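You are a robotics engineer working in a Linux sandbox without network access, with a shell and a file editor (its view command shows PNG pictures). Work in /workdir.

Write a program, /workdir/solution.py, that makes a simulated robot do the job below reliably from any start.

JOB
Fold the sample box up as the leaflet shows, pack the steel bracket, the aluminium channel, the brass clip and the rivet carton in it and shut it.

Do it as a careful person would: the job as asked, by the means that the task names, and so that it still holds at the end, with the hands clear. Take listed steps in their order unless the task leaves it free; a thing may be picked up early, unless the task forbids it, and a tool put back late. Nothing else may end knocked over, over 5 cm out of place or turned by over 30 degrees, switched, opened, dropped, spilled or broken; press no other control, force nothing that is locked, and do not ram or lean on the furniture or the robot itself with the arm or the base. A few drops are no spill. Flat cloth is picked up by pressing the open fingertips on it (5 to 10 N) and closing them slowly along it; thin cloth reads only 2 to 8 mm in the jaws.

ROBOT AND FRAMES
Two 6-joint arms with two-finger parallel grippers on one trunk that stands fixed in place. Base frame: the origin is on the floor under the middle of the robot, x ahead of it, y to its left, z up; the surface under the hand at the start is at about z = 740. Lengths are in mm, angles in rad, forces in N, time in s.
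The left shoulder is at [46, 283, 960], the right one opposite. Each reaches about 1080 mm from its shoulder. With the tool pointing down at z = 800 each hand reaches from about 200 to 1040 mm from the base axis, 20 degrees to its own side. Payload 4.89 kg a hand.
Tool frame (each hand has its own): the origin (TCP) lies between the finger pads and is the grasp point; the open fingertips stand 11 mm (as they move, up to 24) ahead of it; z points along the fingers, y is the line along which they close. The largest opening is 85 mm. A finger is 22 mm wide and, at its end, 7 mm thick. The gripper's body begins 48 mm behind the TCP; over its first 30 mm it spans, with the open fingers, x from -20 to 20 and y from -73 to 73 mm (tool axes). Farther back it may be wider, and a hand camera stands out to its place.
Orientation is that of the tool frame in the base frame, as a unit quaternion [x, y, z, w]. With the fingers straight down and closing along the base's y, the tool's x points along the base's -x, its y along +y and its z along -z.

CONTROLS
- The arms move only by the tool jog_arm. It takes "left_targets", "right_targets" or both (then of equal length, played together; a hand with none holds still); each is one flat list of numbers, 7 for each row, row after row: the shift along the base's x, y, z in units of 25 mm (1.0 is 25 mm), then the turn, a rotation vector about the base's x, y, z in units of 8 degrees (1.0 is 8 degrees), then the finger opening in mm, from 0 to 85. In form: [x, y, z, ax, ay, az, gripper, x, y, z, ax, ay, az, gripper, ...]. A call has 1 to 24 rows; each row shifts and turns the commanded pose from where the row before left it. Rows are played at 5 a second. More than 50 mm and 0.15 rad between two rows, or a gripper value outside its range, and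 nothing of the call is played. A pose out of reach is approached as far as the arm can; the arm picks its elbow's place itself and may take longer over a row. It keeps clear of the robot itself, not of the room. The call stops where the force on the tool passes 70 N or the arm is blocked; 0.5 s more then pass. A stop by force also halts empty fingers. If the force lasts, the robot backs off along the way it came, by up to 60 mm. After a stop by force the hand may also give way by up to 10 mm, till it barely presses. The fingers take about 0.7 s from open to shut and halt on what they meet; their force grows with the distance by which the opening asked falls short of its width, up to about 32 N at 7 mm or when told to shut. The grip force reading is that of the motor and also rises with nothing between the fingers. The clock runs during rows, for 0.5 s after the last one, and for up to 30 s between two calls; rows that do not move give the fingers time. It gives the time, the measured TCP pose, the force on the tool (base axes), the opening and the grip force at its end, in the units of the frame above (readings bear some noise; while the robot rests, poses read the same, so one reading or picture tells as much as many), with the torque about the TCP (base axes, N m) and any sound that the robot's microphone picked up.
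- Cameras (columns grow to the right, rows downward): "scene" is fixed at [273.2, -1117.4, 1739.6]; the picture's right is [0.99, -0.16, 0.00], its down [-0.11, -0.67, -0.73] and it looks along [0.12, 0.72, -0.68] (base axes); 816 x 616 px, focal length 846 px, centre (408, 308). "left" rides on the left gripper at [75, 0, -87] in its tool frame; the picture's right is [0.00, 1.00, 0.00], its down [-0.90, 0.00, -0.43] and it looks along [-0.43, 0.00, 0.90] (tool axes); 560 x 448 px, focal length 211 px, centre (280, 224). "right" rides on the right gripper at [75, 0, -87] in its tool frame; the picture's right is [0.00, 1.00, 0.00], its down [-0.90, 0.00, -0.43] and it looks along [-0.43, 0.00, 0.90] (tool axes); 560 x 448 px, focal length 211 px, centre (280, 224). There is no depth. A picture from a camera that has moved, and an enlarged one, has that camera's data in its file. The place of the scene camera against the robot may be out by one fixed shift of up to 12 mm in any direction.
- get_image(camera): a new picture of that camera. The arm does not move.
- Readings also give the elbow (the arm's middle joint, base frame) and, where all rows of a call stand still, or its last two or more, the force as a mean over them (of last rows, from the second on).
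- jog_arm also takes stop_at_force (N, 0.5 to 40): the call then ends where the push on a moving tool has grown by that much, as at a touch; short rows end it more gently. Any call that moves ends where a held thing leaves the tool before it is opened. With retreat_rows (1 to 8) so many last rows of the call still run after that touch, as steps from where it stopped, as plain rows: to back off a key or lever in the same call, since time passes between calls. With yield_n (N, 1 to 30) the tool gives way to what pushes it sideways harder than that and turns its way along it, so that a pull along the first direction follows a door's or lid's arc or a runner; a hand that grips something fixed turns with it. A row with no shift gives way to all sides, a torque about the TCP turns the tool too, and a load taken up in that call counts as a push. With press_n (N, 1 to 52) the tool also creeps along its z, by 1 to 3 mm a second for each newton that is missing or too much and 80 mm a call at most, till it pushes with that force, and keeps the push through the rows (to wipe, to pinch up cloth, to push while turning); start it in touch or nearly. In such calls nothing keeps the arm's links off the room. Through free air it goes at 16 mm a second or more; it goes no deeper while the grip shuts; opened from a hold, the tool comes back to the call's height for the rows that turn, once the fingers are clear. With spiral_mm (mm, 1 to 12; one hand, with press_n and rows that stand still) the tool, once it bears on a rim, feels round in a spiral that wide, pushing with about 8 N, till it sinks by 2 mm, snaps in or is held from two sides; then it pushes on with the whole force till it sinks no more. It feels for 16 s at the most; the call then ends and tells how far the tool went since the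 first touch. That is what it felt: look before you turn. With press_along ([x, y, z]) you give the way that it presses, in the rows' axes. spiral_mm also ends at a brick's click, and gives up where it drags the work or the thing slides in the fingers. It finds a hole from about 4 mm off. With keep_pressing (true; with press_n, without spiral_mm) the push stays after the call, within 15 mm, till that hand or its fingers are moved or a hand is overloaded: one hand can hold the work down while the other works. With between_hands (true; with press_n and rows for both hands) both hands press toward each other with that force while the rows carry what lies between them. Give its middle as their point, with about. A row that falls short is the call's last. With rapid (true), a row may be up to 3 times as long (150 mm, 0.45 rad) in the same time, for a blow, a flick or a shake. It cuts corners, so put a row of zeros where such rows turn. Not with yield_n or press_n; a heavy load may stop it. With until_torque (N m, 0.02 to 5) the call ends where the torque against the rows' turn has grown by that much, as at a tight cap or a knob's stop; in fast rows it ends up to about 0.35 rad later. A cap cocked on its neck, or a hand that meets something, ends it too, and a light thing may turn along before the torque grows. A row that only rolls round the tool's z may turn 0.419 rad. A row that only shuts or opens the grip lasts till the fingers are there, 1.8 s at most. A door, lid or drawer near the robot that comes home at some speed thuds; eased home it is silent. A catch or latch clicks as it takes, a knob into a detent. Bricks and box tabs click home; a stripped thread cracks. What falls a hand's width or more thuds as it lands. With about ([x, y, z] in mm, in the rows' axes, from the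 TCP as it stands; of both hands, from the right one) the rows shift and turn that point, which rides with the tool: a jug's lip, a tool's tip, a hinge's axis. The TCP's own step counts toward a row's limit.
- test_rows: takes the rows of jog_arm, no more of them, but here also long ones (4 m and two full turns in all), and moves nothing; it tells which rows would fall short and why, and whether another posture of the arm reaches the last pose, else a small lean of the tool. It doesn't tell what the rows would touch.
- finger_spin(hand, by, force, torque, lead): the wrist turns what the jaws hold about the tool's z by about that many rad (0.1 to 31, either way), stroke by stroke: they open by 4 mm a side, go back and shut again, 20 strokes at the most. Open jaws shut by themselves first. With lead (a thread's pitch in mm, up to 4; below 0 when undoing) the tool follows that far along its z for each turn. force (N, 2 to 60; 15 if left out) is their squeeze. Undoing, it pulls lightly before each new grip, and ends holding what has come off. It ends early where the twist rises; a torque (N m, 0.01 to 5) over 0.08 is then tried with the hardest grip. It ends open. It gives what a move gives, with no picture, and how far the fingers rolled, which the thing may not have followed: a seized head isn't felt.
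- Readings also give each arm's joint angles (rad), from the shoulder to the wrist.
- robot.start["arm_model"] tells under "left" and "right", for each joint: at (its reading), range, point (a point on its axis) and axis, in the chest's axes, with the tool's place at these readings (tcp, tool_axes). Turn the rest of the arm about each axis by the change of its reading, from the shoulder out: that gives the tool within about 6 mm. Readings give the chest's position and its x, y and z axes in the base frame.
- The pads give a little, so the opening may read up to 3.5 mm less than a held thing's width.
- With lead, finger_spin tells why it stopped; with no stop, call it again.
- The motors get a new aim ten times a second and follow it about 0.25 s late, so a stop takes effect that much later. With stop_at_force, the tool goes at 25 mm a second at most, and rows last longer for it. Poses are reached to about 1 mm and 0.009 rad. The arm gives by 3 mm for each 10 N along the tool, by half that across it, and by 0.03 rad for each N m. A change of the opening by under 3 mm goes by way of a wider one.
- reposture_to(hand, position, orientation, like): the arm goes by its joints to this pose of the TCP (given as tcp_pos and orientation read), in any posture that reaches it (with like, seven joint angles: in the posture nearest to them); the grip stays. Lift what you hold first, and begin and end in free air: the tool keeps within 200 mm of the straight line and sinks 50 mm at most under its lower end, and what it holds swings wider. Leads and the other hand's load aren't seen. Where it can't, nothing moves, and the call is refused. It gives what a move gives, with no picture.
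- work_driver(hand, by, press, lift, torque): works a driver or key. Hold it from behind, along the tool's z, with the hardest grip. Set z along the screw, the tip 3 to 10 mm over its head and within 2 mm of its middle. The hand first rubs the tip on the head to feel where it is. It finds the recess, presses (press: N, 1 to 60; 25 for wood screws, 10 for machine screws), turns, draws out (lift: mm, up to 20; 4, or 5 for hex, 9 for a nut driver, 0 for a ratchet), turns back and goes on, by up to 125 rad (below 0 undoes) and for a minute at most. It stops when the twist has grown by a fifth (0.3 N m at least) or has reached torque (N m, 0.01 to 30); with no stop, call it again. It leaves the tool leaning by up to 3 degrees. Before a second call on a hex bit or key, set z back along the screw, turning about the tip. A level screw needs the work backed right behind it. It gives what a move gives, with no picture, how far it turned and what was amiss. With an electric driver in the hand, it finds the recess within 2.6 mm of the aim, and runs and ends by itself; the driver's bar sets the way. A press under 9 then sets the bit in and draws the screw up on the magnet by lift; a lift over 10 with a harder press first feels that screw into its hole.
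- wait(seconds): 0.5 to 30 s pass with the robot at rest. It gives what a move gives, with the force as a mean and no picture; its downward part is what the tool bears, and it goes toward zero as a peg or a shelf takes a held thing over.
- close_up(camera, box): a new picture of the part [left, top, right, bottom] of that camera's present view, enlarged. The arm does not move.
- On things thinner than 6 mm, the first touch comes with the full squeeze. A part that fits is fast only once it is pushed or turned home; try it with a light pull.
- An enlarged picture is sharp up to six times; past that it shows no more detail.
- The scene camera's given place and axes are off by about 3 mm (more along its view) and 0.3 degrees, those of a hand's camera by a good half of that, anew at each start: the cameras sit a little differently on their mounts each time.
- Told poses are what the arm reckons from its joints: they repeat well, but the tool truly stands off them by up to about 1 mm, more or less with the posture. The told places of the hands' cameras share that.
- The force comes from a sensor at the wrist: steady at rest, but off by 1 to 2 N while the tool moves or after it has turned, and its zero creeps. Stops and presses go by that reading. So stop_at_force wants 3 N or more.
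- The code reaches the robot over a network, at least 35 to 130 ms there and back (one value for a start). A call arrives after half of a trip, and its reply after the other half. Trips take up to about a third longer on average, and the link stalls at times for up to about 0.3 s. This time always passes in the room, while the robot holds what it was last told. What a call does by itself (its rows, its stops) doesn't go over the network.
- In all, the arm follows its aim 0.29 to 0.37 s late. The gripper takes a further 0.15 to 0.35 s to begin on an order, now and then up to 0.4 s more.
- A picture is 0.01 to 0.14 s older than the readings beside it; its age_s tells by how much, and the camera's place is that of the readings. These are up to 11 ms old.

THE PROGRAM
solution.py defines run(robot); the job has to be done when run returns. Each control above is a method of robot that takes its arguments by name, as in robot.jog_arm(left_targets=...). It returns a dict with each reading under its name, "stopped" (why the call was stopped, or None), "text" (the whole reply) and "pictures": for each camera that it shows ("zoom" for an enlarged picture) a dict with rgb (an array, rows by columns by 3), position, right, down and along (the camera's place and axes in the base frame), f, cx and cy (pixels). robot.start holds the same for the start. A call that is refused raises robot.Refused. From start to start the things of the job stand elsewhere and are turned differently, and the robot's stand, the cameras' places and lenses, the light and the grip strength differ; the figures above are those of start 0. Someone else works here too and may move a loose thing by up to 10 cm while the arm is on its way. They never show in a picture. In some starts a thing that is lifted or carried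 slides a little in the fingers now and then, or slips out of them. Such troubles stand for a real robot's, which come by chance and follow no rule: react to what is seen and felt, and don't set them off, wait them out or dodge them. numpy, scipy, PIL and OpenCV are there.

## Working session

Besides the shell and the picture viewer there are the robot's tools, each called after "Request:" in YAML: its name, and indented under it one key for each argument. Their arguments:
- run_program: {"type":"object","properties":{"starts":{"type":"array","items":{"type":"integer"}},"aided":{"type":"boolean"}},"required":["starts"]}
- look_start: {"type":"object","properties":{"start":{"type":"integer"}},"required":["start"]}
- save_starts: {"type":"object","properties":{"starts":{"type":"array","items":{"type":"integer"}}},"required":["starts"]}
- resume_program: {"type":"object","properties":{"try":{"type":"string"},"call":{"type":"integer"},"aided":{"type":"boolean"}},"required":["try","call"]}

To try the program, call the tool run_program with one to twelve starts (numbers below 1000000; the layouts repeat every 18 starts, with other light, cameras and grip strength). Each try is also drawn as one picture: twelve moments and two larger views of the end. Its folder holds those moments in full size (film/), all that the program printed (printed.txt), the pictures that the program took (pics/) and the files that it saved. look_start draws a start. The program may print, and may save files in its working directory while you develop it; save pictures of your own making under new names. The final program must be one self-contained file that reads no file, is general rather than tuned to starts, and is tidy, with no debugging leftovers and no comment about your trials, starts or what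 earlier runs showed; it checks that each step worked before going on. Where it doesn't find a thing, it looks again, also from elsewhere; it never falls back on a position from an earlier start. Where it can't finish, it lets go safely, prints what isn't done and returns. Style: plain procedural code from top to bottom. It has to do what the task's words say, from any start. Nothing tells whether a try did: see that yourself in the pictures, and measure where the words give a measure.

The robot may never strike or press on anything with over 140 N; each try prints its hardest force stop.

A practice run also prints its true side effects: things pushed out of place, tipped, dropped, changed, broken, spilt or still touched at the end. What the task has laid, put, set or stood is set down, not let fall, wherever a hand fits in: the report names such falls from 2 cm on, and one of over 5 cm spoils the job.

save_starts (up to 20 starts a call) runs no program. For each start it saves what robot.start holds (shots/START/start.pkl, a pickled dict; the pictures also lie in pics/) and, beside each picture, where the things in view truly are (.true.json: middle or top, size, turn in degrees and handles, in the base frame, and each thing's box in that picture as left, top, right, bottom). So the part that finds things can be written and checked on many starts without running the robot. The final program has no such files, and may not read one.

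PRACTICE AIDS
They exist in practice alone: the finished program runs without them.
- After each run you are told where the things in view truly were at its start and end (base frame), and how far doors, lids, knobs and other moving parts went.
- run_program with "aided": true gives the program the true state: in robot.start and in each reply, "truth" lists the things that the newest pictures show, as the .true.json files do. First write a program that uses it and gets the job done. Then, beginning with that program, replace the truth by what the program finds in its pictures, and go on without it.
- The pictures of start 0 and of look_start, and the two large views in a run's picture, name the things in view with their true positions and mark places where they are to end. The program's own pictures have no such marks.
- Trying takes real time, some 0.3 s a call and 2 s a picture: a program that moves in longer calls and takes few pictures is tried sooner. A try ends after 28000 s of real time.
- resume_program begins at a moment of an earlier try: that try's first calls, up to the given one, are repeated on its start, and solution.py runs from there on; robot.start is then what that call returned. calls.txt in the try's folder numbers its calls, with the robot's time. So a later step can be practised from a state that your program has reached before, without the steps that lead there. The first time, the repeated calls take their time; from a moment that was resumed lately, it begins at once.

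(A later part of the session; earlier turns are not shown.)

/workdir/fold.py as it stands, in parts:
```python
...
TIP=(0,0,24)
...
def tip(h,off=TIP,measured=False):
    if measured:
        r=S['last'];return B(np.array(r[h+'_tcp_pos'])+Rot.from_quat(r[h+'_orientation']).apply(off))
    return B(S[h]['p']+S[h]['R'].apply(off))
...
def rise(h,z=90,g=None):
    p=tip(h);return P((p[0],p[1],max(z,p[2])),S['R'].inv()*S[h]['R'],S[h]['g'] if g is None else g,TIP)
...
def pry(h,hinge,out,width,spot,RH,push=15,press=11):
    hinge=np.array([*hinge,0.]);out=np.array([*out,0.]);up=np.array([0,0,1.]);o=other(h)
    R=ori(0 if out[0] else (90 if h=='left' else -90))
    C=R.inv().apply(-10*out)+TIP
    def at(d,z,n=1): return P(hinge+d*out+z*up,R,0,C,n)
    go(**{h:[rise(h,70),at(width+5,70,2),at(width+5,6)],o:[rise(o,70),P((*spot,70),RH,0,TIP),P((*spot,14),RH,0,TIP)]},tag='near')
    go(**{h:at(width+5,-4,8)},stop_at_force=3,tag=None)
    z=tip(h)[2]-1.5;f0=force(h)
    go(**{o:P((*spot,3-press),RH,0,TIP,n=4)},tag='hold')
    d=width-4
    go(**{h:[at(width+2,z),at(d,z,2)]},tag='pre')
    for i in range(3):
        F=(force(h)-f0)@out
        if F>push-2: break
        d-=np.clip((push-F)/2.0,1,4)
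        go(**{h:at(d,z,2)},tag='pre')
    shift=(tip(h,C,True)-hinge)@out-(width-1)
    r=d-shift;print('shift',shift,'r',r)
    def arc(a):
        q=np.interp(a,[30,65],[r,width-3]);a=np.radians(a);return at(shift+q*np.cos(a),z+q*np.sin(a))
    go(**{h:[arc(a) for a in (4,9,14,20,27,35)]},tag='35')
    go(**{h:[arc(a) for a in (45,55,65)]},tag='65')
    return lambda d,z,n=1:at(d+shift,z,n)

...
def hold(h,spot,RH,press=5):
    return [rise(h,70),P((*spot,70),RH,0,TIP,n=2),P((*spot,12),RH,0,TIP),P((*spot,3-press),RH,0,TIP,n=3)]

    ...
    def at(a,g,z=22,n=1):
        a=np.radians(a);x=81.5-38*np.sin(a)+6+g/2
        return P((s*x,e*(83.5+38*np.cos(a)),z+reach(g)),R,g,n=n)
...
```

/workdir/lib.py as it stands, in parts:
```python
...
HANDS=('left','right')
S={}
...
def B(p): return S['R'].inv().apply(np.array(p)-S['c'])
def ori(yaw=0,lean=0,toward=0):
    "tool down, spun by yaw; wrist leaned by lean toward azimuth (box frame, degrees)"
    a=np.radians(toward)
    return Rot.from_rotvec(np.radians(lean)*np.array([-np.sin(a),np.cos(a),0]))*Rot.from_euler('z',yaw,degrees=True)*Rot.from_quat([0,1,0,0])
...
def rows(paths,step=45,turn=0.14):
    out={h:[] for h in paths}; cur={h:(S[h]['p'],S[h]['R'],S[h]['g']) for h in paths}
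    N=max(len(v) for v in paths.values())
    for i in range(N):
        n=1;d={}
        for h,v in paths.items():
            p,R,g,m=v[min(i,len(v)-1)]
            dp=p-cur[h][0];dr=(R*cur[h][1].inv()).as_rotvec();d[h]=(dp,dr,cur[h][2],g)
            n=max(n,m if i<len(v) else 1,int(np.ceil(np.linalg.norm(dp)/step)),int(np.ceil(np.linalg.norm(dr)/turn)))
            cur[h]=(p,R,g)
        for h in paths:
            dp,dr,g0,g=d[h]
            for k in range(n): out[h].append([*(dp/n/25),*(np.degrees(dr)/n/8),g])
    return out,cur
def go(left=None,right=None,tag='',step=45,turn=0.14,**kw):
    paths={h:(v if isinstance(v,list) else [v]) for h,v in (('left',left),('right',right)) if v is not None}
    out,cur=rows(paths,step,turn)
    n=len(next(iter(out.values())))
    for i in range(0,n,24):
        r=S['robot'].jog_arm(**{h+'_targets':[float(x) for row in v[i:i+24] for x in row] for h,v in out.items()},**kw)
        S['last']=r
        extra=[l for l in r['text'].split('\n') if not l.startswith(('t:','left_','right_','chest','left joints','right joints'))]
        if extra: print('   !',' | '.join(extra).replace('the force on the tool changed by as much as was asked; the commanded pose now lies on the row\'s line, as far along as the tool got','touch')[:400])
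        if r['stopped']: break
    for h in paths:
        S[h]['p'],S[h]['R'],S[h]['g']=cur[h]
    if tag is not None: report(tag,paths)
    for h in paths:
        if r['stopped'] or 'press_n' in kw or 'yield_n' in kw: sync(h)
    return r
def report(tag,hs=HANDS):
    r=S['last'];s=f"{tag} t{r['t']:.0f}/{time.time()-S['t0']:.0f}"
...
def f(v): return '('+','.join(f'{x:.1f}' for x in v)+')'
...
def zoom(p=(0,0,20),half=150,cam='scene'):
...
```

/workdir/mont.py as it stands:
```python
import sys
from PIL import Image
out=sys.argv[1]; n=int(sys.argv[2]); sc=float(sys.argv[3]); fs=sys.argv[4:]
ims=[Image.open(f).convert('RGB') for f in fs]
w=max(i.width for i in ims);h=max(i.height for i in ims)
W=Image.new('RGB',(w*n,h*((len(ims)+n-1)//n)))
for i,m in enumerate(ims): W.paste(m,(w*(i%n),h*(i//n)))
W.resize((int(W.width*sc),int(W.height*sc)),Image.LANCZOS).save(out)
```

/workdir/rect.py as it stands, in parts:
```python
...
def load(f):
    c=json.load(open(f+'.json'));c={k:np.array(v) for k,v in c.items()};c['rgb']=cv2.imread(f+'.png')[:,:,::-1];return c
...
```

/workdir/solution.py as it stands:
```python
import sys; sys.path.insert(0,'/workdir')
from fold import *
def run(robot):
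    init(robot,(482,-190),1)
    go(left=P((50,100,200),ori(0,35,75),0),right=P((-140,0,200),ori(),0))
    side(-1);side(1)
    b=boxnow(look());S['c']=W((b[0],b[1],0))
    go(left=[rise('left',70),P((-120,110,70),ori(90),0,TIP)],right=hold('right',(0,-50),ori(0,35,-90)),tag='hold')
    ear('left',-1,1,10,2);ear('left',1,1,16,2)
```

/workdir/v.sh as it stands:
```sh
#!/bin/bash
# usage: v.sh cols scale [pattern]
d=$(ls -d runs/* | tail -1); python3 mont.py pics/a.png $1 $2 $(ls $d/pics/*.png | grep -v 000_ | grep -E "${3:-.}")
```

Request:
run_program:
  starts: [17]
  aided: true

```text
start 17: the program ran to its end; ended at 75 s after 41 calls; force stops 7, the hardest at 108 N; side effects: sample box is still touched; picture: runs/017_start17/film.png
truly, at the start (base frame, mm): sample box middle [482.0, -190.0, 741.0], turned -179.0 degrees; steel bracket middle [505.0, 73.0, 749.0], turned -89.0 degrees; sample box inside top [482.0, -192.0, 743.0], turned -179.0 degrees; aluminium channel middle [327.0, 33.0, 749.0], turned 9.0 degrees; brass clip middle [500.0, 164.0, 749.0], turned -98.0 degrees; rivet carton middle [412.0, 135.0, 749.0], turned 113.0 degrees; sample box left lid wing middle [581.0, -408.0, 741.0], turned to 0.0 degrees (shut 90.0, open 0.0); sample box left back ear middle [589.0, -299.0, 741.0], turned to 0.0 degrees (shut 90.0, open 0.0); sample box lid middle [485.0, -406.0, 741.0], turned to 0.0 degrees (shut 90.0, open 0.0); sample box back wall middle [483.0, -301.0, 741.0], turned to -0.0 degrees (shut 90.0, open 0.0); sample box lid flap middle [486.0, -507.0, 741.0], turned to 0.0 degrees (shut 90.0, open 0.0); sample box left side middle [588.0, -189.0, 741.0], turned to 0.0 degrees (shut 90.0, open 0.0); sample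 box right lid wing middle [389.0, -411.0, 741.0], turned to 0.0 degrees (shut 90.0, open 0.0); sample box right back ear middle [378.0, -302.0, 741.0], turned to 0.0 degrees (shut 90.0, open 0.0); box leaflet middle [837.0, -92.0, 873.0], turned -89.0 degrees; sample box inner wall middle [480.0, -25.0, 741.0], turned to 0.0 degrees (shut 90.0, open 0.0)
truly, at the end (base frame, mm): sample box middle [485.0, -190.0, 741.0], turned -179.0 degrees; steel bracket middle [505.0, 73.0, 749.0], turned -89.0 degrees; sample box inside top [485.0, -192.0, 743.0], turned -179.0 degrees; aluminium channel middle [327.0, 33.0, 749.0], turned 9.0 degrees; brass clip middle [500.0, 164.0, 749.0], turned -98.0 degrees; rivet carton middle [412.0, 135.0, 749.0], turned 113.0 degrees; sample box back wall middle [486.0, -301.0, 741.0], turned to 0.1 degrees (shut 90.0, open 0.0); sample box right side middle [404.0, -191.0, 766.0], turned to 93.0 degrees (shut 90.0, open 0.0); sample box right back ear middle [390.0, -296.0, 766.0], turned to -37.5 degrees (shut 90.0, open 0.0); sample box left front ear middle [588.0, -76.0, 742.0], turned to 0.0 degrees (shut 90.0, open 0.0); sample box left back ear middle [592.0, -298.0, 742.0], turned to 0.1 degrees (shut 90.0, open 0.0); sample box left side middle [590.0, -188.0, 742.0], turned to 1.1 degrees (shut 90.0, open 0.0); sample box lid middle [488.0, -406.0, 742.0], turned to -0.1 degrees (shut 90.0, open 0.0); sample box front wall middle [483.0, -79.0, 742.0], turned to 0.0 degrees (shut 90.0, open 0.0); sample box left lid wing middle [584.0, -408.0, 742.0], turned to 0.0 degrees (shut 90.0, open 0.0); sample box right lid wing middle [392.0, -411.0, 742.0], turned to 0.0 degrees (shut 90.0, open 0.0)
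truly, parts that move: sample box left lid wing turns from 90 (shut) to 0 (open) degrees: 0 at the start, 0 to 0 on the way, 0 at the end; sample box left back ear turns from 90 (shut) to 0 (open) degrees: 0 at the start, 0 to 0.1 on the way, 0.1 at the end; sample box lid turns from 90 (shut) to 0 (open) degrees: 0 at the start, -0.1 to 0 on the way, -0.1 at the end; sample box back wall turns from 90 (shut) to 0 (open) degrees: -0 at the start, -0 to 0.2 on the way, 0.1 at the end; sample box lid flap turns from 90 (shut) to 0 (open) degrees: 0 at the start, 0 to 0 on the way, 0 at the end; sample box left side turns from 90 (shut) to 0 (open) degrees: 0 at the start, 0 to 1.1 on the way, 1.1 at the end; sample box right lid wing turns from 90 (shut) to 0 (open) degrees: 0 at the start, 0 to 0 on the way, 0 at the end; sample box right back ear turns from 90 (shut) to 0 (open) degrees: 0 at the start, -68.3 to 0.1 on the way, -37.5 at the end
7083009 r 125.16495897083009
   ! stops so far: 7, the hardest at 108 N | stopped in row 3 (right hand): the force on the tool passed its limit at 70 N (the readings are from after the stop) (hand on the other arm); the commanded pose is now the measured one
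35 t36/63 r p(62.1,10.0,82.9) e(-30.0,10.0,-74.7) a6.0 F(-1.4,-0.6,-0.8) g0.0
   ! stops so far: 7, the hardest at 108 N
65 t37/65 r p(17.1,-0.1,134.1) e(-1.0,-0.1,0.5) a0.7 F(-0.2,-0.1,-0.3) g0.0
   ! stops so far: 7, the hardest at 108 N
crease t40/68 r p(-36.2,-0.2,37.2) e(-0.7,-0.2,0.9) a0.7 F(-0.4,0.4,0.1) g0.0
w t48/78 l p(81.7,32.2,52.6) e(94.9,16.3,4.0) a7.7 F(-0.5,-0.4,1.5) g0.0 r p(-35.9,0.0,36.3) e(-0.4,0.0,0.0) a0.8 F(-0.5,-0.1,0.0) g0.0
   T  box(2.0,-0.0,1.0) yaw-179.0 tilt0; right side=93; left side=1; right back ear=-38; right front ear=-38;
   ! stops so far: 7, the hardest at 108 N
   T  box(2.0,-0.0,1.0) yaw-179.0 tilt0; left side=1; right side=93; right back ear=-38; right front ear=-38;
   T  box(2.0,-0.0,1.0) yaw-179.0 tilt0; left side=1; right side=93; right back ear=-38; right front ear=-38;
   ! stops so far: 7, the hardest at 108 N
hold t54/90 l p(-26.0,126.9,97.4) e(94.0,16.9,3.4) a8.0 F(1.6,2.3,1.3) g0.0 r p(0.3,-63.5,23.7) e(0.3,0.3,6.0) a0.8 F(-5.9,0.8,18.9) g0.0
   ! stops so far: 7, the hardest at 108 N
sweep t58/98 l p(3.7,70.9,44.8) e(94.3,16.6,3.3) a8.0 F(1.8,2.8,1.3) g55.6
   ! stops so far: 7, the hardest at 108 N
pinch t60/102 l p(15.1,70.5,49.9) e(94.1,16.5,4.0) a8.0 F(2.1,2.0,1.8) g10.4
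w t62/107 l p(15.2,70.5,49.9) e(94.2,16.5,4.0) a8.0 F(2.3,2.1,1.7) g10.4 r p(0.3,-63.6,23.6) e(0.3,0.2,5.9) a0.8 F(-5.3,0.4,19.3) g0.0
   T  box(0.0,0.0,1.0) yaw-179.0 tilt0; right side=93; right back ear=-38; right front ear=-38; left side=1;
   ! stops so far: 7, the hardest at 108 N
   T  box(0.0,0.0,1.0) yaw-179.0 tilt0; right side=93; right back ear=-38; left side=1; right front ear=-38;
   ! stops so far: 7, the hardest at 108 N
sweep t68/122 l p(184.5,70.5,44.8) e(93.9,16.1,3.3) a7.9 F(1.9,3.1,1.6) g55.2
   ! stops so far: 7, the hardest at 108 N
pinch t70/127 l p(169.9,70.9,49.7) e(93.9,16.9,3.9) a7.9 F(2.2,2.2,1.4) g16.4
w t73/131 l p(169.9,70.9,49.8) e(93.9,16.9,4.0) a7.9 F(1.8,2.2,1.4) g16.4 r p(0.4,-63.6,23.7) e(0.4,0.1,6.0) a0.8 F(-5.4,0.2,18.9) g0.0
   T  box(1.0,-0.0,1.0) yaw-179.0 tilt0; right side=93; right back ear=-38; left side=1;
   ! stops so far: 7, the hardest at 108 N
   T  box(1.0,-0.0,1.0) yaw-179.0 tilt0; right side=93; right back ear=-38; left side=1;
```

```bash
cd /workdir; d=$(ls -d runs/* | tail -1); head -c -2400 $d/printed.txt; ./v.sh 5 0.45 zoom
```

```text
 t2/3 l p(50.4,100.4,199.7) e(0.4,0.4,-0.3) a0.2 F(0.1,0.1,0.6) g0.0 r p(-140.6,-0.2,200.0) e(-0.6,-0.2,0.0) a0.2 F(-0.0,-0.7,0.5) g0.0
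near t4/5 l p(54.3,13.8,33.9) e(0.8,0.5,0.2) a0.1 F(-0.5,0.0,2.0) g0.0 r p(-145.3,-0.2,30.5) e(-0.3,-0.2,0.5) a0.3 F(-0.7,-1.0,0.4) g0.0
   ! stopped in row 8 (right hand): touch
hold t8/10 l p(54.2,13.9,23.4) e(0.6,0.6,11.7) a0.9 F(-7.0,4.5,27.1) g0.0
pre t9/13 r p(-138.9,-0.1,24.0) e(-2.9,-0.1,1.6) a0.6 F(-8.0,-1.0,4.6) g0.0
pre t10/16 r p(-137.5,0.3,24.1) e(-5.4,0.3,1.7) a0.9 F(-15.0,-0.6,7.7) g0.0
shift -1.146656055096173 r 41.80657158627937
35 t12/20 r p(-130.2,-0.2,45.2) e(-5.2,-0.2,-1.5) a1.1 F(-12.9,-0.6,-1.3) g0.0
65 t14/23 r p(-112.8,-0.2,65.3) e(-3.2,-0.2,1.7) a0.7 F(-10.6,-2.2,7.5) g0.0
crease t16/28 r p(-59.0,0.2,44.9) e(-3.0,0.2,8.6) a0.4 F(-14.2,-2.3,25.3) g0.0
w t24/42 l p(58.7,13.3,23.5) e(5.2,-0.0,11.8) a1.5 F(6.3,0.1,22.7) g0.0 r p(-56.0,-0.0,39.4) e(-0.0,-0.0,3.1) a0.4 F(-3.1,-0.6,9.4) g0.0
   T  box(5.0,-0.1,1.0) yaw-179.0 tilt0; right side=158; left side=1; right back ear=-68; right front ear=-68;
   T  box(5.0,-0.1,1.0) yaw-179.0 tilt0; right side=93; left side=1; right back ear=-38; right front ear=-38;
   ! stops so far: 1, the hardest at 81 N | stopped in row 7 (left hand): the force on the tool passed its limit at 81 N (the readings are from after the stop) (hand on the other arm); the commanded pose is now the measured one
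near t28/51 l p(28.2,18.7,88.8) e(81.8,5.4,55.1) a13.8 F(-0.2,-0.3,-6.2) g0.0 r p(-20.5,2.1,93.7) e(-165.5,2.1,63.7) a3.1 F(-0.4,0.8,6.3) g0.0
   ! stops so far: 1, the hardest at 81 N | stopped in row 1 (right hand): the force on the tool changed by as much as was asked (hand on the other arm); the commanded pose now lies on the row's line, as far along as the tool got
   ! stops so far: 2, the hardest at 81 N | stopped in row 4 (left hand): the force on the tool passed its limit at 79 N (the readings are from after the stop) (hand on the other arm); the commanded pose is now the measured one
hold t30/54 l p(-13.2,15.8,48.6) e(40.3,2.5,36.9) a9.2 F(1.5,0.1,1.9) g0.0
   ! stops so far: 3, the hardest at 100 N | stopped in row 3 (left hand): the force on the tool passed its limit at 100 N (the readings are from after the stop) (hand on the other arm); the commanded pose is now the measured one
pre t31/56 r p(-16.7,4.1,73.8) e(-152.7,4.1,-18.5) a8.0 F(-3.0,0.4,0.4) g0.0
   ! stops so far: 4, the hardest at 108 N | stopped in row 3 (left hand): the force on the tool passed its limit at 108 N (the readings are from after the stop) (hand on the other arm); the commanded pose is now the measured one
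pre t32/58 r p(4.6,5.1,74.5) e(-127.4,5.1,-17.8) a9.0 F(-13.5,-3.9,-0.8) g0.0
   ! stops so far: 5, the hardest at 108 N | stopped in row 3 (left hand): the force on the tool passed its limit at 80 N (the readings are from after the stop) (hand on the other arm); the commanded pose is now the measured one
pre t33/59 r p(24.5,8.3,75.4) e(-103.5,8.3,-16.9) a6.9 F(-0.3,0.6,0.3) g0.0
   ! stops so far: 6, the hardest at 108 N | stopped in row 3 (left hand): the force on the tool passed its limit at 77 N (the readings are from after the stop) (hand on the other arm); the commanded pose is now the measured one
pre t34/61 r p(46.1,9.5,78.0) e(-77.9,9.5,-14.3) a6.5 F(-0.9,0.2,0.3) g0.0
shift -92.66495897083009 r 125.16495897083009
   ! stops so far: 7, the hardest at 108 N | stopped in row 3 (right ha
```

View /workdir/pics/a.png

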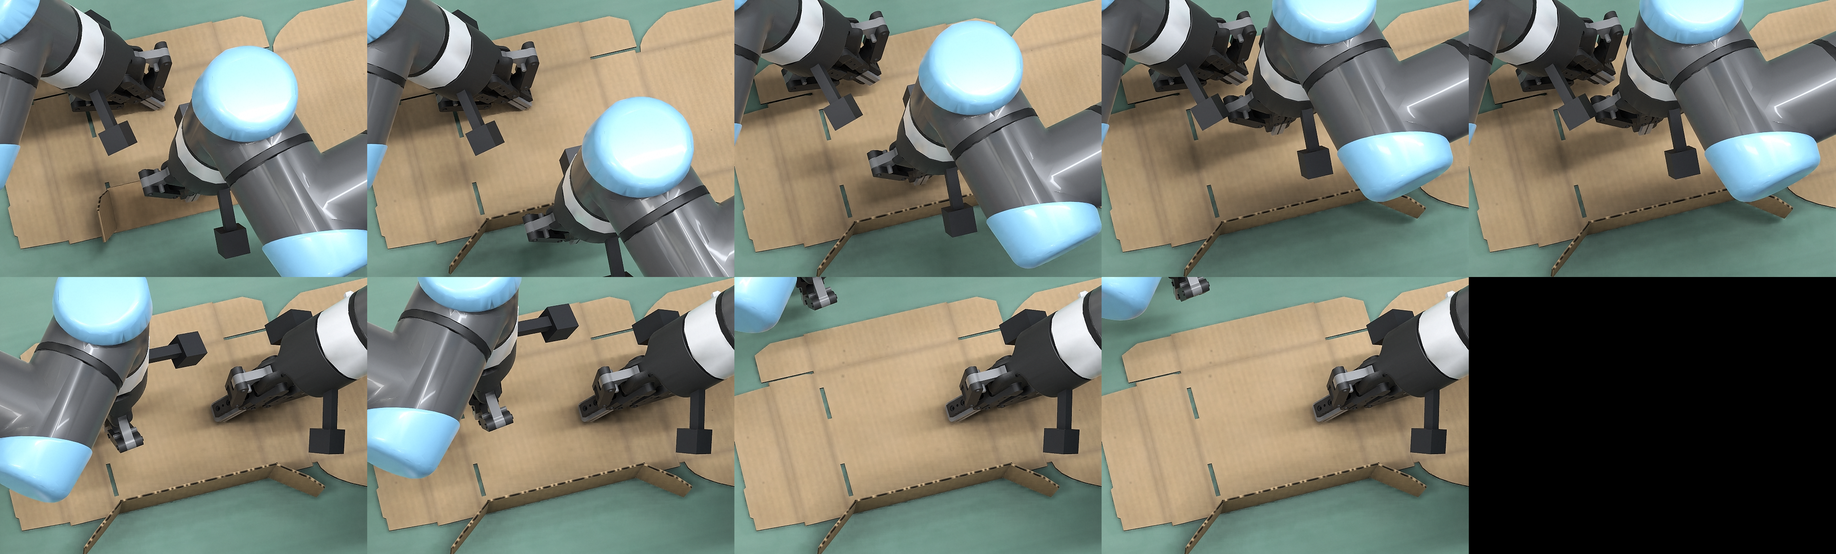

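```bash
cd /workdir; cat > dry.py <<'E'
"Kinematic stand-in for the robot: reports clearances and joint limits along the rows."
import numpy as np,pickle,json,sys,inspect
from scipy.spatial.transform import Rotation as Rot
from scipy.spatial.distance import cdist
J=[0,1,3,4,5,6]
def rod(a,t):
    K=np.array([[0,-a[2],a[1]],[a[2],0,-a[0]],[-a[1],a[0],0]]);return np.eye(3)+np.sin(t)*K+(1-np.cos(t))*K@K
def fk(m,q):
    R=np.eye(3);t=np.array([0,0,960.]);pts=[];ax=[]
    for j,a in zip(J,q):
        p=np.array(m['point'][j]);v=np.array(m['axis'][j]);v=v/np.linalg.norm(v)
        pts.append(R@p+t);ax.append(R@v);Q=rod(v,a-m['at'][j]);t=R@(p-Q@p)+t;R=R@Q
    return R@m['tcp']+t,R@np.array(m['tool_axes']).T,np.array(pts),np.array(ax)
def ik(m,q,p,R):
    q=q.copy();rg=np.array(m['range'])[J]
    for i in range(25):
        P,Q,pts,ax=fk(m,q);e=np.r_[(p-P)/300,Rot.from_matrix(R@Q.T).as_rotvec()]
        if np.abs(e).max()<5e-4: break
        Jm=np.vstack([np.cross(ax,P-pts).T/300,ax.T])
        q=np.clip(q+np.clip(Jm.T@np.linalg.solve(Jm@Jm.T+1e-4*np.eye(6),e),-.3,.3),rg[:,0],rg[:,1])
    return q,np.abs(e).max()*300
def seg(a,b,r): return [(*(a+(b-a)*t),r) for t in np.linspace(0,1,max(2,int(np.linalg.norm(b-a)/(r*.6))+1))]
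def spheres(m,q,g):
    P,R,pts,ax=fk(m,q);u=lambda v:v/np.linalg.norm(v)
    e2=pts[2]+ax[1]*((pts[1]-pts[2])@ax[1]);w=P-242*R[:,2]
    A=seg(pts[1],e2,58)+seg(e2,pts[2],58)+seg(pts[2],pts[3],42)+seg(pts[3]-15*u(pts[4]-pts[3]),pts[4],43)+seg(pts[4]-18*u(w-pts[4]),w,43)+seg(w-18*R[:,2],P-105*R[:,2],40)
    z=np.interp(g,[0,20,40,60,85],[24,23.7,22,18.7,11.5]);H=[];a=np.array
    for s in (1,-1):
        for x in (-5,5): H+=seg(a([x,s*(g/2+4),z-6]),a([x,s*(g/2+7),z-36]),6.5)
        H+=seg(a([0,s*(g/2+13),z-50]),a([0,s*(47+g*.1),-74-g*.12]),18)+seg(a([0,s*(g/2+10),z-48]),a([0,s*12,-80]),19)
        H+=[(s*80,0,-98,25)]+seg(a([s*35,0,-110]),a([s*70,0,-100]),10)
    H+=[(0,0,-80,32)]
    H=a(H);H[:,:3]=H[:,:3]@R.T+P
    return np.vstack([a(A),H]),len(A)
LEAF={4:((915,-160),-100),7:((812,-250),-86)}
def things(s):
    d={}
    for c in ['scene','left','right']:
        for t in json.load(open(f'/workdir/shots/{s}/pics/000_{c}.true.json'))['things']: d[t['name']]=t
    return d
class Fake:
    Refused=RuntimeError
    def __init__(s,n,warn=20):
        s.start=pickle.load(open(f'/workdir/shots/{n}/start.pkl','rb'));s.r=dict(s.start);s.m=s.start['arm_model'];s.T=things(n);s.warn=warn
        s.r['truth']=[s.T['sample box']];s.r['text']=''
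        s.q={h:np.array(s.m[h]['at'])[J] for h in s.m};s.calls=0;s.log=[]
        c,y=(s.T['box leaflet']['centre'][:2],s.T['box leaflet']['yaw']) if 'box leaflet' in s.T else LEAF[n]
        y=np.radians(y);u=np.array([np.cos(y),np.sin(y),0]);v=np.array([-np.sin(y),np.cos(y),0])
        s.leaf=np.array([np.array([*c,740])+a*u+(-96+b*135)*v+[0,0,265*b] for a in np.linspace(-210,210,29) for b in np.linspace(0,1,20)])
    def jog_arm(s,left_targets=None,right_targets=None,**kw):
        s.calls+=1;T={h:np.reshape(v,(-1,7)) for h,v in (('left',left_targets),('right',right_targets)) if v is not None}
        n=len(next(iter(T.values())));assert n<=24;r=s.r=dict(s.r);r['stopped']=None
        w=dict(arms=999,leaf=999,table=999,plate=999,reach=999,wrist=999)
        for i in range(n):
            for h,v in T.items():
                assert np.linalg.norm(v[i,:3])*25<=50 and np.radians(np.linalg.norm(v[i,3:6])*8)<=.42
                p=r[h+'_tcp_pos']=np.array(r[h+'_tcp_pos'])+v[i,:3]*25
                R=Rot.from_rotvec(np.radians(v[i,3:6]*8))*Rot.from_quat(r[h+'_orientation']);r[h+'_orientation']=R.as_quat();r[h+'_opening']=v[i,6]
                s.q[h],e=ik(s.m[h],s.q[h],p,R.as_matrix())
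                w['reach']=min(w['reach'],-e if e>1 else np.degrees(s.q[h][2]));w['wrist']=min(w['wrist'],np.degrees(abs(np.sin(s.q[h][4]))))
            (A,na),(B,nb)=[spheres(s.m[h],s.q[h],r[h+'_opening']) for h in ('left','right')]
            w['arms']=min(w['arms'],(cdist(A[:,:3],B[:,:3])-A[:,3:]-B[:,3]).min());C=np.vstack([A,B])
            w['leaf']=min(w['leaf'],(cdist(C[:,:3],s.leaf)-C[:,3:]).min());D=C[C[:,3]>7]
            w['table']=min(w['table'],(D[:,2]-D[:,3]-740).min()+10)
            w['plate']=min(w['plate'],(np.hypot(np.maximum(0,C[:,0]-165),np.maximum(0,C[:,2]-798))-C[:,3]).min())
        r['t']+=n*.2+.6
        bad={k:round(float(v)) for k,v in w.items() if v<s.warn}
        if bad: s.log.append((bad,'<'.join(f'{f.function}:{f.lineno}' for f in inspect.stack()[2:6] if f.function not in('<module>','main'))))
        return r
    def wait(s,seconds): s.r['t']+=seconds;s.r['stopped']=None;return s.r
    def close_up(s,**k): return s.r
    def get_image(s,**k): return s.r
if __name__=='__main__':
    import runpy,io,contextlib
    for n in sys.argv[1:]:
        F=Fake(int(n))
        with contextlib.redirect_stdout(io.StringIO()):
            import lib;lib.S['dry']=True
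            runpy.run_path('/workdir/solution.py')['run'](F)
        print(n,'t',round(F.r['t']),'calls',F.calls)
        for l in F.log: print('  ',*l)
E
python3 - <<'E'
s=open('lib.py').read()
s=s.replace("""    for h in paths:
        if r['stopped'] or""","""    if r['stopped'] and 'stop_at_force' not in kw: zoom();raise RuntimeError('stopped')
    for h in HANDS if r['stopped'] else paths:
        if r['stopped'] or""")
s=s.replace("    return r\ndef report","    S['n']=S.get('n',0);return r\ndef report")
open('lib.py','w').write(s)
s=open('fold.py').read()
s=s.replace("        if F>push-2: break","        if F>push-2 or S.get('dry'): break")
s=s.replace("""    go(**{h:[rise(h,70),at(width+5,70,2),at(width+5,6)],o:[rise(o,70),P((*spot,70),RH,0,TIP),P((*spot,14),RH,0,TIP)]},tag='near')""",
"""    away=np.array([0,110 if o=='left' else -110,0]);p=tip(o)
    go(**{h:[rise(h,70),rise(h,70),at(width+5,70,2),at(width+5,70,2),at(width+5,6)],o:[rise(o,70),P(away+(p[0],p[1],70),RH,0,TIP),P(away+(*spot,70),RH,0,TIP),P((*spot,70),RH,0,TIP),P((*spot,14),RH,0,TIP)]},tag='near')""")
open('fold.py','w').write(s)
s=open('solution.py').read()
s=s.replace("go(left=[rise('left',70),P((-120,110,70),ori(90),0,TIP)],right=hold('right',(0,-50),ori(0,35,-90)),tag='hold')",
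"go(left=[rise('left',70),P((-120,130,70),ori(90),0,TIP)],right=[rise('right',70),P((100,-70,70),ori(0,35,-90),0,TIP)],tag=None);go(right=hold('right',(0,-50),ori(0,35,-90)),tag='hold')")
open('solution.py','w').write(s)
E
time python3 dry.py 17
```

```text
17 t 73 calls 25
   {'table': 17} pry:23<side:47<run:6
   {'table': 17} pry:25<side:47<run:6
   {'table': 17} pry:35<side:47<run:6
   {'table': 17} pry:36<side:47<run:6
   {'arms': 7, 'table': 17} crease:41<side:48<run:6
   {'arms': 12, 'table': 17} crease:43<side:48<run:6
   {'table': 17} pry:23<side:47<run:6
   {'table': 17} pry:25<side:47<run:6
   {'table': 17} pry:35<side:47<run:6
   {'table': 17} pry:36<side:47<run:6
   {'arms': 7, 'table': 17} crease:41<side:48<run:6
   {'arms': 12, 'table': 17} crease:43<side:48<run:6
real	0m1.371s
user	0m1.297s
sys	0m0.183s
```

```bash
cd /workdir && ls && cat lib.py && cat fold.py && cat solution.py
```

```text
__pycache__
blank.npy
dry.py
fold.py
geo.py
lib.py
mont.py
pics
rect.py
runs
shots
show.py
solution.py
start0
t.py
v.sh
import numpy as np, time
from scipy.spatial.transform import Rotation as Rot
HANDS=('left','right')
S={}
def init(robot,ctr=None,th=None,grip=None):
    S['robot']=robot; S['last']=robot.start; S['t0']=time.time()
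    for h in HANDS: sync(h); S[h]['g']=min(85,robot.start[h+'_opening']) if grip is None else grip[HANDS.index(h)]
    if ctr is not None: setbox(ctr,th)
def setbox(ctr,th):
    S['c']=np.array([ctr[0],ctr[1],740.]); S['R']=Rot.from_euler('z',th,degrees=True)
def sync(h):
    r=S['last']; S.setdefault(h,{}); S[h]['p']=np.array(r[h+'_tcp_pos']); S[h]['R']=Rot.from_quat(r[h+'_orientation'])
def W(p): return S['c']+S['R'].apply(p)
def B(p): return S['R'].inv().apply(np.array(p)-S['c'])
def ori(yaw=0,lean=0,toward=0):
    "tool down, spun by yaw; wrist leaned by lean toward azimuth (box frame, degrees)"
    a=np.radians(toward)
    return Rot.from_rotvec(np.radians(lean)*np.array([-np.sin(a),np.cos(a),0]))*Rot.from_euler('z',yaw,degrees=True)*Rot.from_quat([0,1,0,0])
def P(p,R,g,off=(0,0,0),n=1):
    "waypoint in box frame: tool point off at p"
    return (W(np.array(p,float)-R.apply(off)),S['R']*R,g,n)
def rows(paths,step=45,turn=0.14):
    out={h:[] for h in paths}; cur={h:(S[h]['p'],S[h]['R'],S[h]['g']) for h in paths}
    N=max(len(v) for v in paths.values())
    for i in range(N):
        n=1;d={}
        for h,v in paths.items():
            p,R,g,m=v[min(i,len(v)-1)]
            dp=p-cur[h][0];dr=(R*cur[h][1].inv()).as_rotvec();d[h]=(dp,dr,cur[h][2],g)
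            n=max(n,m if i<len(v) else 1,int(np.ceil(np.linalg.norm(dp)/step)),int(np.ceil(np.linalg.norm(dr)/turn)))
            cur[h]=(p,R,g)
        for h in paths:
            dp,dr,g0,g=d[h]
            for k in range(n): out[h].append([*(dp/n/25),*(np.degrees(dr)/n/8),g])
    return out,cur
def go(left=None,right=None,tag='',step=45,turn=0.14,**kw):
    paths={h:(v if isinstance(v,list) else [v]) for h,v in (('left',left),('right',right)) if v is not None}
    out,cur=rows(paths,step,turn)
    n=len(next(iter(out.values())))
    for i in range(0,n,24):
        r=S['robot'].jog_arm(**{h+'_targets':[float(x) for row in v[i:i+24] for x in row] for h,v in out.items()},**kw)
        S['last']=r
        extra=[l for l in r['text'].split('\n') if not l.startswith(('t:','left_','right_','chest','left joints','right joints'))]
        if extra: print('   !',' | '.join(extra).replace('the force on the tool changed by as much as was asked; the commanded pose now lies on the row\'s line, as far along as the tool got','touch')[:400])
        if r['stopped']: break
    for h in paths:
        S[h]['p'],S[h]['R'],S[h]['g']=cur[h]
    if tag is not None: report(tag,paths)
    if r['stopped'] and 'stop_at_force' not in kw: zoom();raise RuntimeError('stopped')
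    for h in HANDS if r['stopped'] else paths:
        if r['stopped'] or 'press_n' in kw or 'yield_n' in kw: sync(h)
    S['n']=S.get('n',0);return r
def report(tag,hs=HANDS):
    r=S['last'];s=f"{tag} t{r['t']:.0f}/{time.time()-S['t0']:.0f}"
    for h in hs:
        e=S['R'].inv().apply(np.array(r[h+'_tcp_pos'])-S[h]['p']);a=np.degrees((Rot.from_quat(r[h+'_orientation'])*S[h]['R'].inv()).magnitude())
        s+=f" {h[0]} p{f(B(r[h+'_tcp_pos']))} e{f(e)} a{a:.1f} F{f(S['R'].inv().apply(r[h+'_ft_force']))} g{r[h+'_opening']}"
    print(s)
def f(v): return '('+','.join(f'{x:.1f}' for x in v)+')'
def project(c,p):
    d=np.array(p)-c['position'];z=d@c['along'];return np.stack([c['cx']+c['f']*(d@c['right'])/z,c['cy']+c['f']*(d@c['down'])/z],-1)
def truth(r):
    s=''
    for t in r.get('truth',[]):
        if t['name']=='sample box': s+=f" box{f(B(t['centre']))} yaw{t['yaw']} tilt{t['tilt']};"
        elif 'now' in t and abs(t['now'])>0.5: s+=f" {t['name'][11:]}={t['now']:.0f};"
    print('   T',s)
def zoom(p=(0,0,20),half=150,cam='scene'):
    if cam!='scene' or 'cam' not in S:
        c=S['robot'].start['pictures'].get('scene') if cam=='scene' else None
        c=c or S['robot'].get_image(camera=cam)['pictures'][cam]
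        if cam=='scene': S['cam']=c
    else: c=S['cam']
    u,v=project(c,W(p));k=half*c['f']/((W(p)-c['position'])@c['along']);H,Wd=c['rgb'].shape[:2]
    r=S['robot'].close_up(camera=cam,box=[int(max(0,u-k*1.32)),int(max(0,v-k)),int(min(Wd,u+k*1.32)),int(min(H,v+k))])
    truth(r);return r
def tipz(g):
    "how far the fingertips stand ahead of the TCP at opening g"
    return 24-56.9+np.sqrt(57.15**2-(g/2-5.3)**2)*1.0 if False else float(np.interp(g,[0,20,40,60,85],[24,22.9,20.7,17.3,11]))
def boxnow(r):
    for t in r['truth']:
        if t['name']=='sample box': return B(t['centre'])
def w(s=0.5,tag='w'):
    S['last']=S['robot'].wait(seconds=s);report(tag)
from lib import *
TIP=(0,0,24)
def other(h): return 'left' if h=='right' else 'right'
def tip(h,off=TIP,measured=False):
    if measured:
        r=S['last'];return B(np.array(r[h+'_tcp_pos'])+Rot.from_quat(r[h+'_orientation']).apply(off))
    return B(S[h]['p']+S[h]['R'].apply(off))
def force(h): return S['R'].inv().apply(S['last'][h+'_ft_force'])
def rise(h,z=90,g=None):
    p=tip(h);return P((p[0],p[1],max(z,p[2])),S['R'].inv()*S[h]['R'],S[h]['g'] if g is None else g,TIP)
def look(p=(0,0,20),half=150): return zoom(p,half)
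def reach(g): return float(np.interp(g,[0,20,40,60,85],[24,23.7,22,18.7,11.5]))

def pry(h,hinge,out,width,spot,RH,push=15,press=11):
    hinge=np.array([*hinge,0.]);out=np.array([*out,0.]);up=np.array([0,0,1.]);o=other(h)
    R=ori(0 if out[0] else (90 if h=='left' else -90))
    C=R.inv().apply(-10*out)+TIP
    def at(d,z,n=1): return P(hinge+d*out+z*up,R,0,C,n)
    away=np.array([0,110 if o=='left' else -110,0]);p=tip(o)
    go(**{h:[rise(h,70),rise(h,70),at(width+5,70,2),at(width+5,70,2),at(width+5,6)],o:[rise(o,70),P(away+(p[0],p[1],70),RH,0,TIP),P(away+(*spot,70),RH,0,TIP),P((*spot,70),RH,0,TIP),P((*spot,14),RH,0,TIP)]},tag='near')
    go(**{h:at(width+5,-4,8)},stop_at_force=3,tag=None)
    z=tip(h)[2]-1.5;f0=force(h)
    go(**{o:P((*spot,3-press),RH,0,TIP,n=4)},tag='hold')
    d=width-4
    go(**{h:[at(width+2,z),at(d,z,2)]},tag='pre')
    for i in range(3):
        F=(force(h)-f0)@out
        if F>push-2 or S.get('dry'): break
        d-=np.clip((push-F)/2.0,1,4)
        go(**{h:at(d,z,2)},tag='pre')
    shift=(tip(h,C,True)-hinge)@out-(width-1)
    r=d-shift;print('shift',shift,'r',r)
    def arc(a):
        q=np.interp(a,[30,65],[r,width-3]);a=np.radians(a);return at(shift+q*np.cos(a),z+q*np.sin(a))
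    go(**{h:[arc(a) for a in (4,9,14,20,27,35)]},tag='35')
    go(**{h:[arc(a) for a in (45,55,65)]},tag='65')
    return lambda d,z,n=1:at(d+shift,z,n)

def crease(h,at,r,angle,hold):
    def arc(a): a=np.radians(a);return at(r*np.cos(a)+1.5*np.sin(a),1.5+r*np.sin(a)-1.5*np.cos(a))
    go(**{h:[arc(a) for a in np.linspace(80,angle,8)]},tag='crease');w(hold)
    look()
    go(**{h:[arc(a) for a in np.linspace(angle-15,65,5)]},tag=None)
    look()

def side(s):
    at=pry('right',(s*81.5,0),(s,0),48.5,(-s*50,0),ori(0,35,90+s*15))
    crease('right',at,36,165,8)

def hold(h,spot,RH,press=5):
    return [rise(h,70),P((*spot,70),RH,0,TIP,n=2),P((*spot,12),RH,0,TIP),P((*spot,3-press),RH,0,TIP,n=3)]

def ear(h,s,e,gap,secs):
    "s: side, e: +1 front, -1 back"
    R=ori(90 if h=='left' else -90)
    def at(a,g,z=22,n=1):
        a=np.radians(a);x=81.5-38*np.sin(a)+6+g/2
        return P((s*x,e*(83.5+38*np.cos(a)),z+reach(g)),R,g,n=n)
    def pinch(g,z=22,n=1): return P((s*(84-g/2),e*54,z+reach(g)),R,g,n=n)
    go(**{h:[rise(h,65),at(-85,0,65,2),at(-85,0)]+[at(a,0) for a in (-60,-40,-20)]+[at(0,20),at(20,40),at(40,55)]+[at(a,55) for a in (60,80,100,120,140)]},tag='sweep')
    go(**{h:[pinch(35,n=2),pinch(22,n=2),pinch(gap,n=3)]},tag='pinch');w(secs);look()
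    go(**{h:[pinch(30,n=3),pinch(30,65)]},tag=None);look()
import sys; sys.path.insert(0,'/workdir')
from fold import *
def run(robot):
    init(robot,(482,-190),1)
    go(left=P((50,100,200),ori(0,35,75),0),right=P((-140,0,200),ori(),0))
    side(-1);side(1)
    b=boxnow(look());S['c']=W((b[0],b[1],0))
    go(left=[rise('left',70),P((-120,130,70),ori(90),0,TIP)],right=[rise('right',70),P((100,-70,70),ori(0,35,-90),0,TIP)],tag=None);go(right=hold('right',(0,-50),ori(0,35,-90)),tag='hold')
    ear('left',-1,1,10,2);ear('left',1,1,16,2)
```

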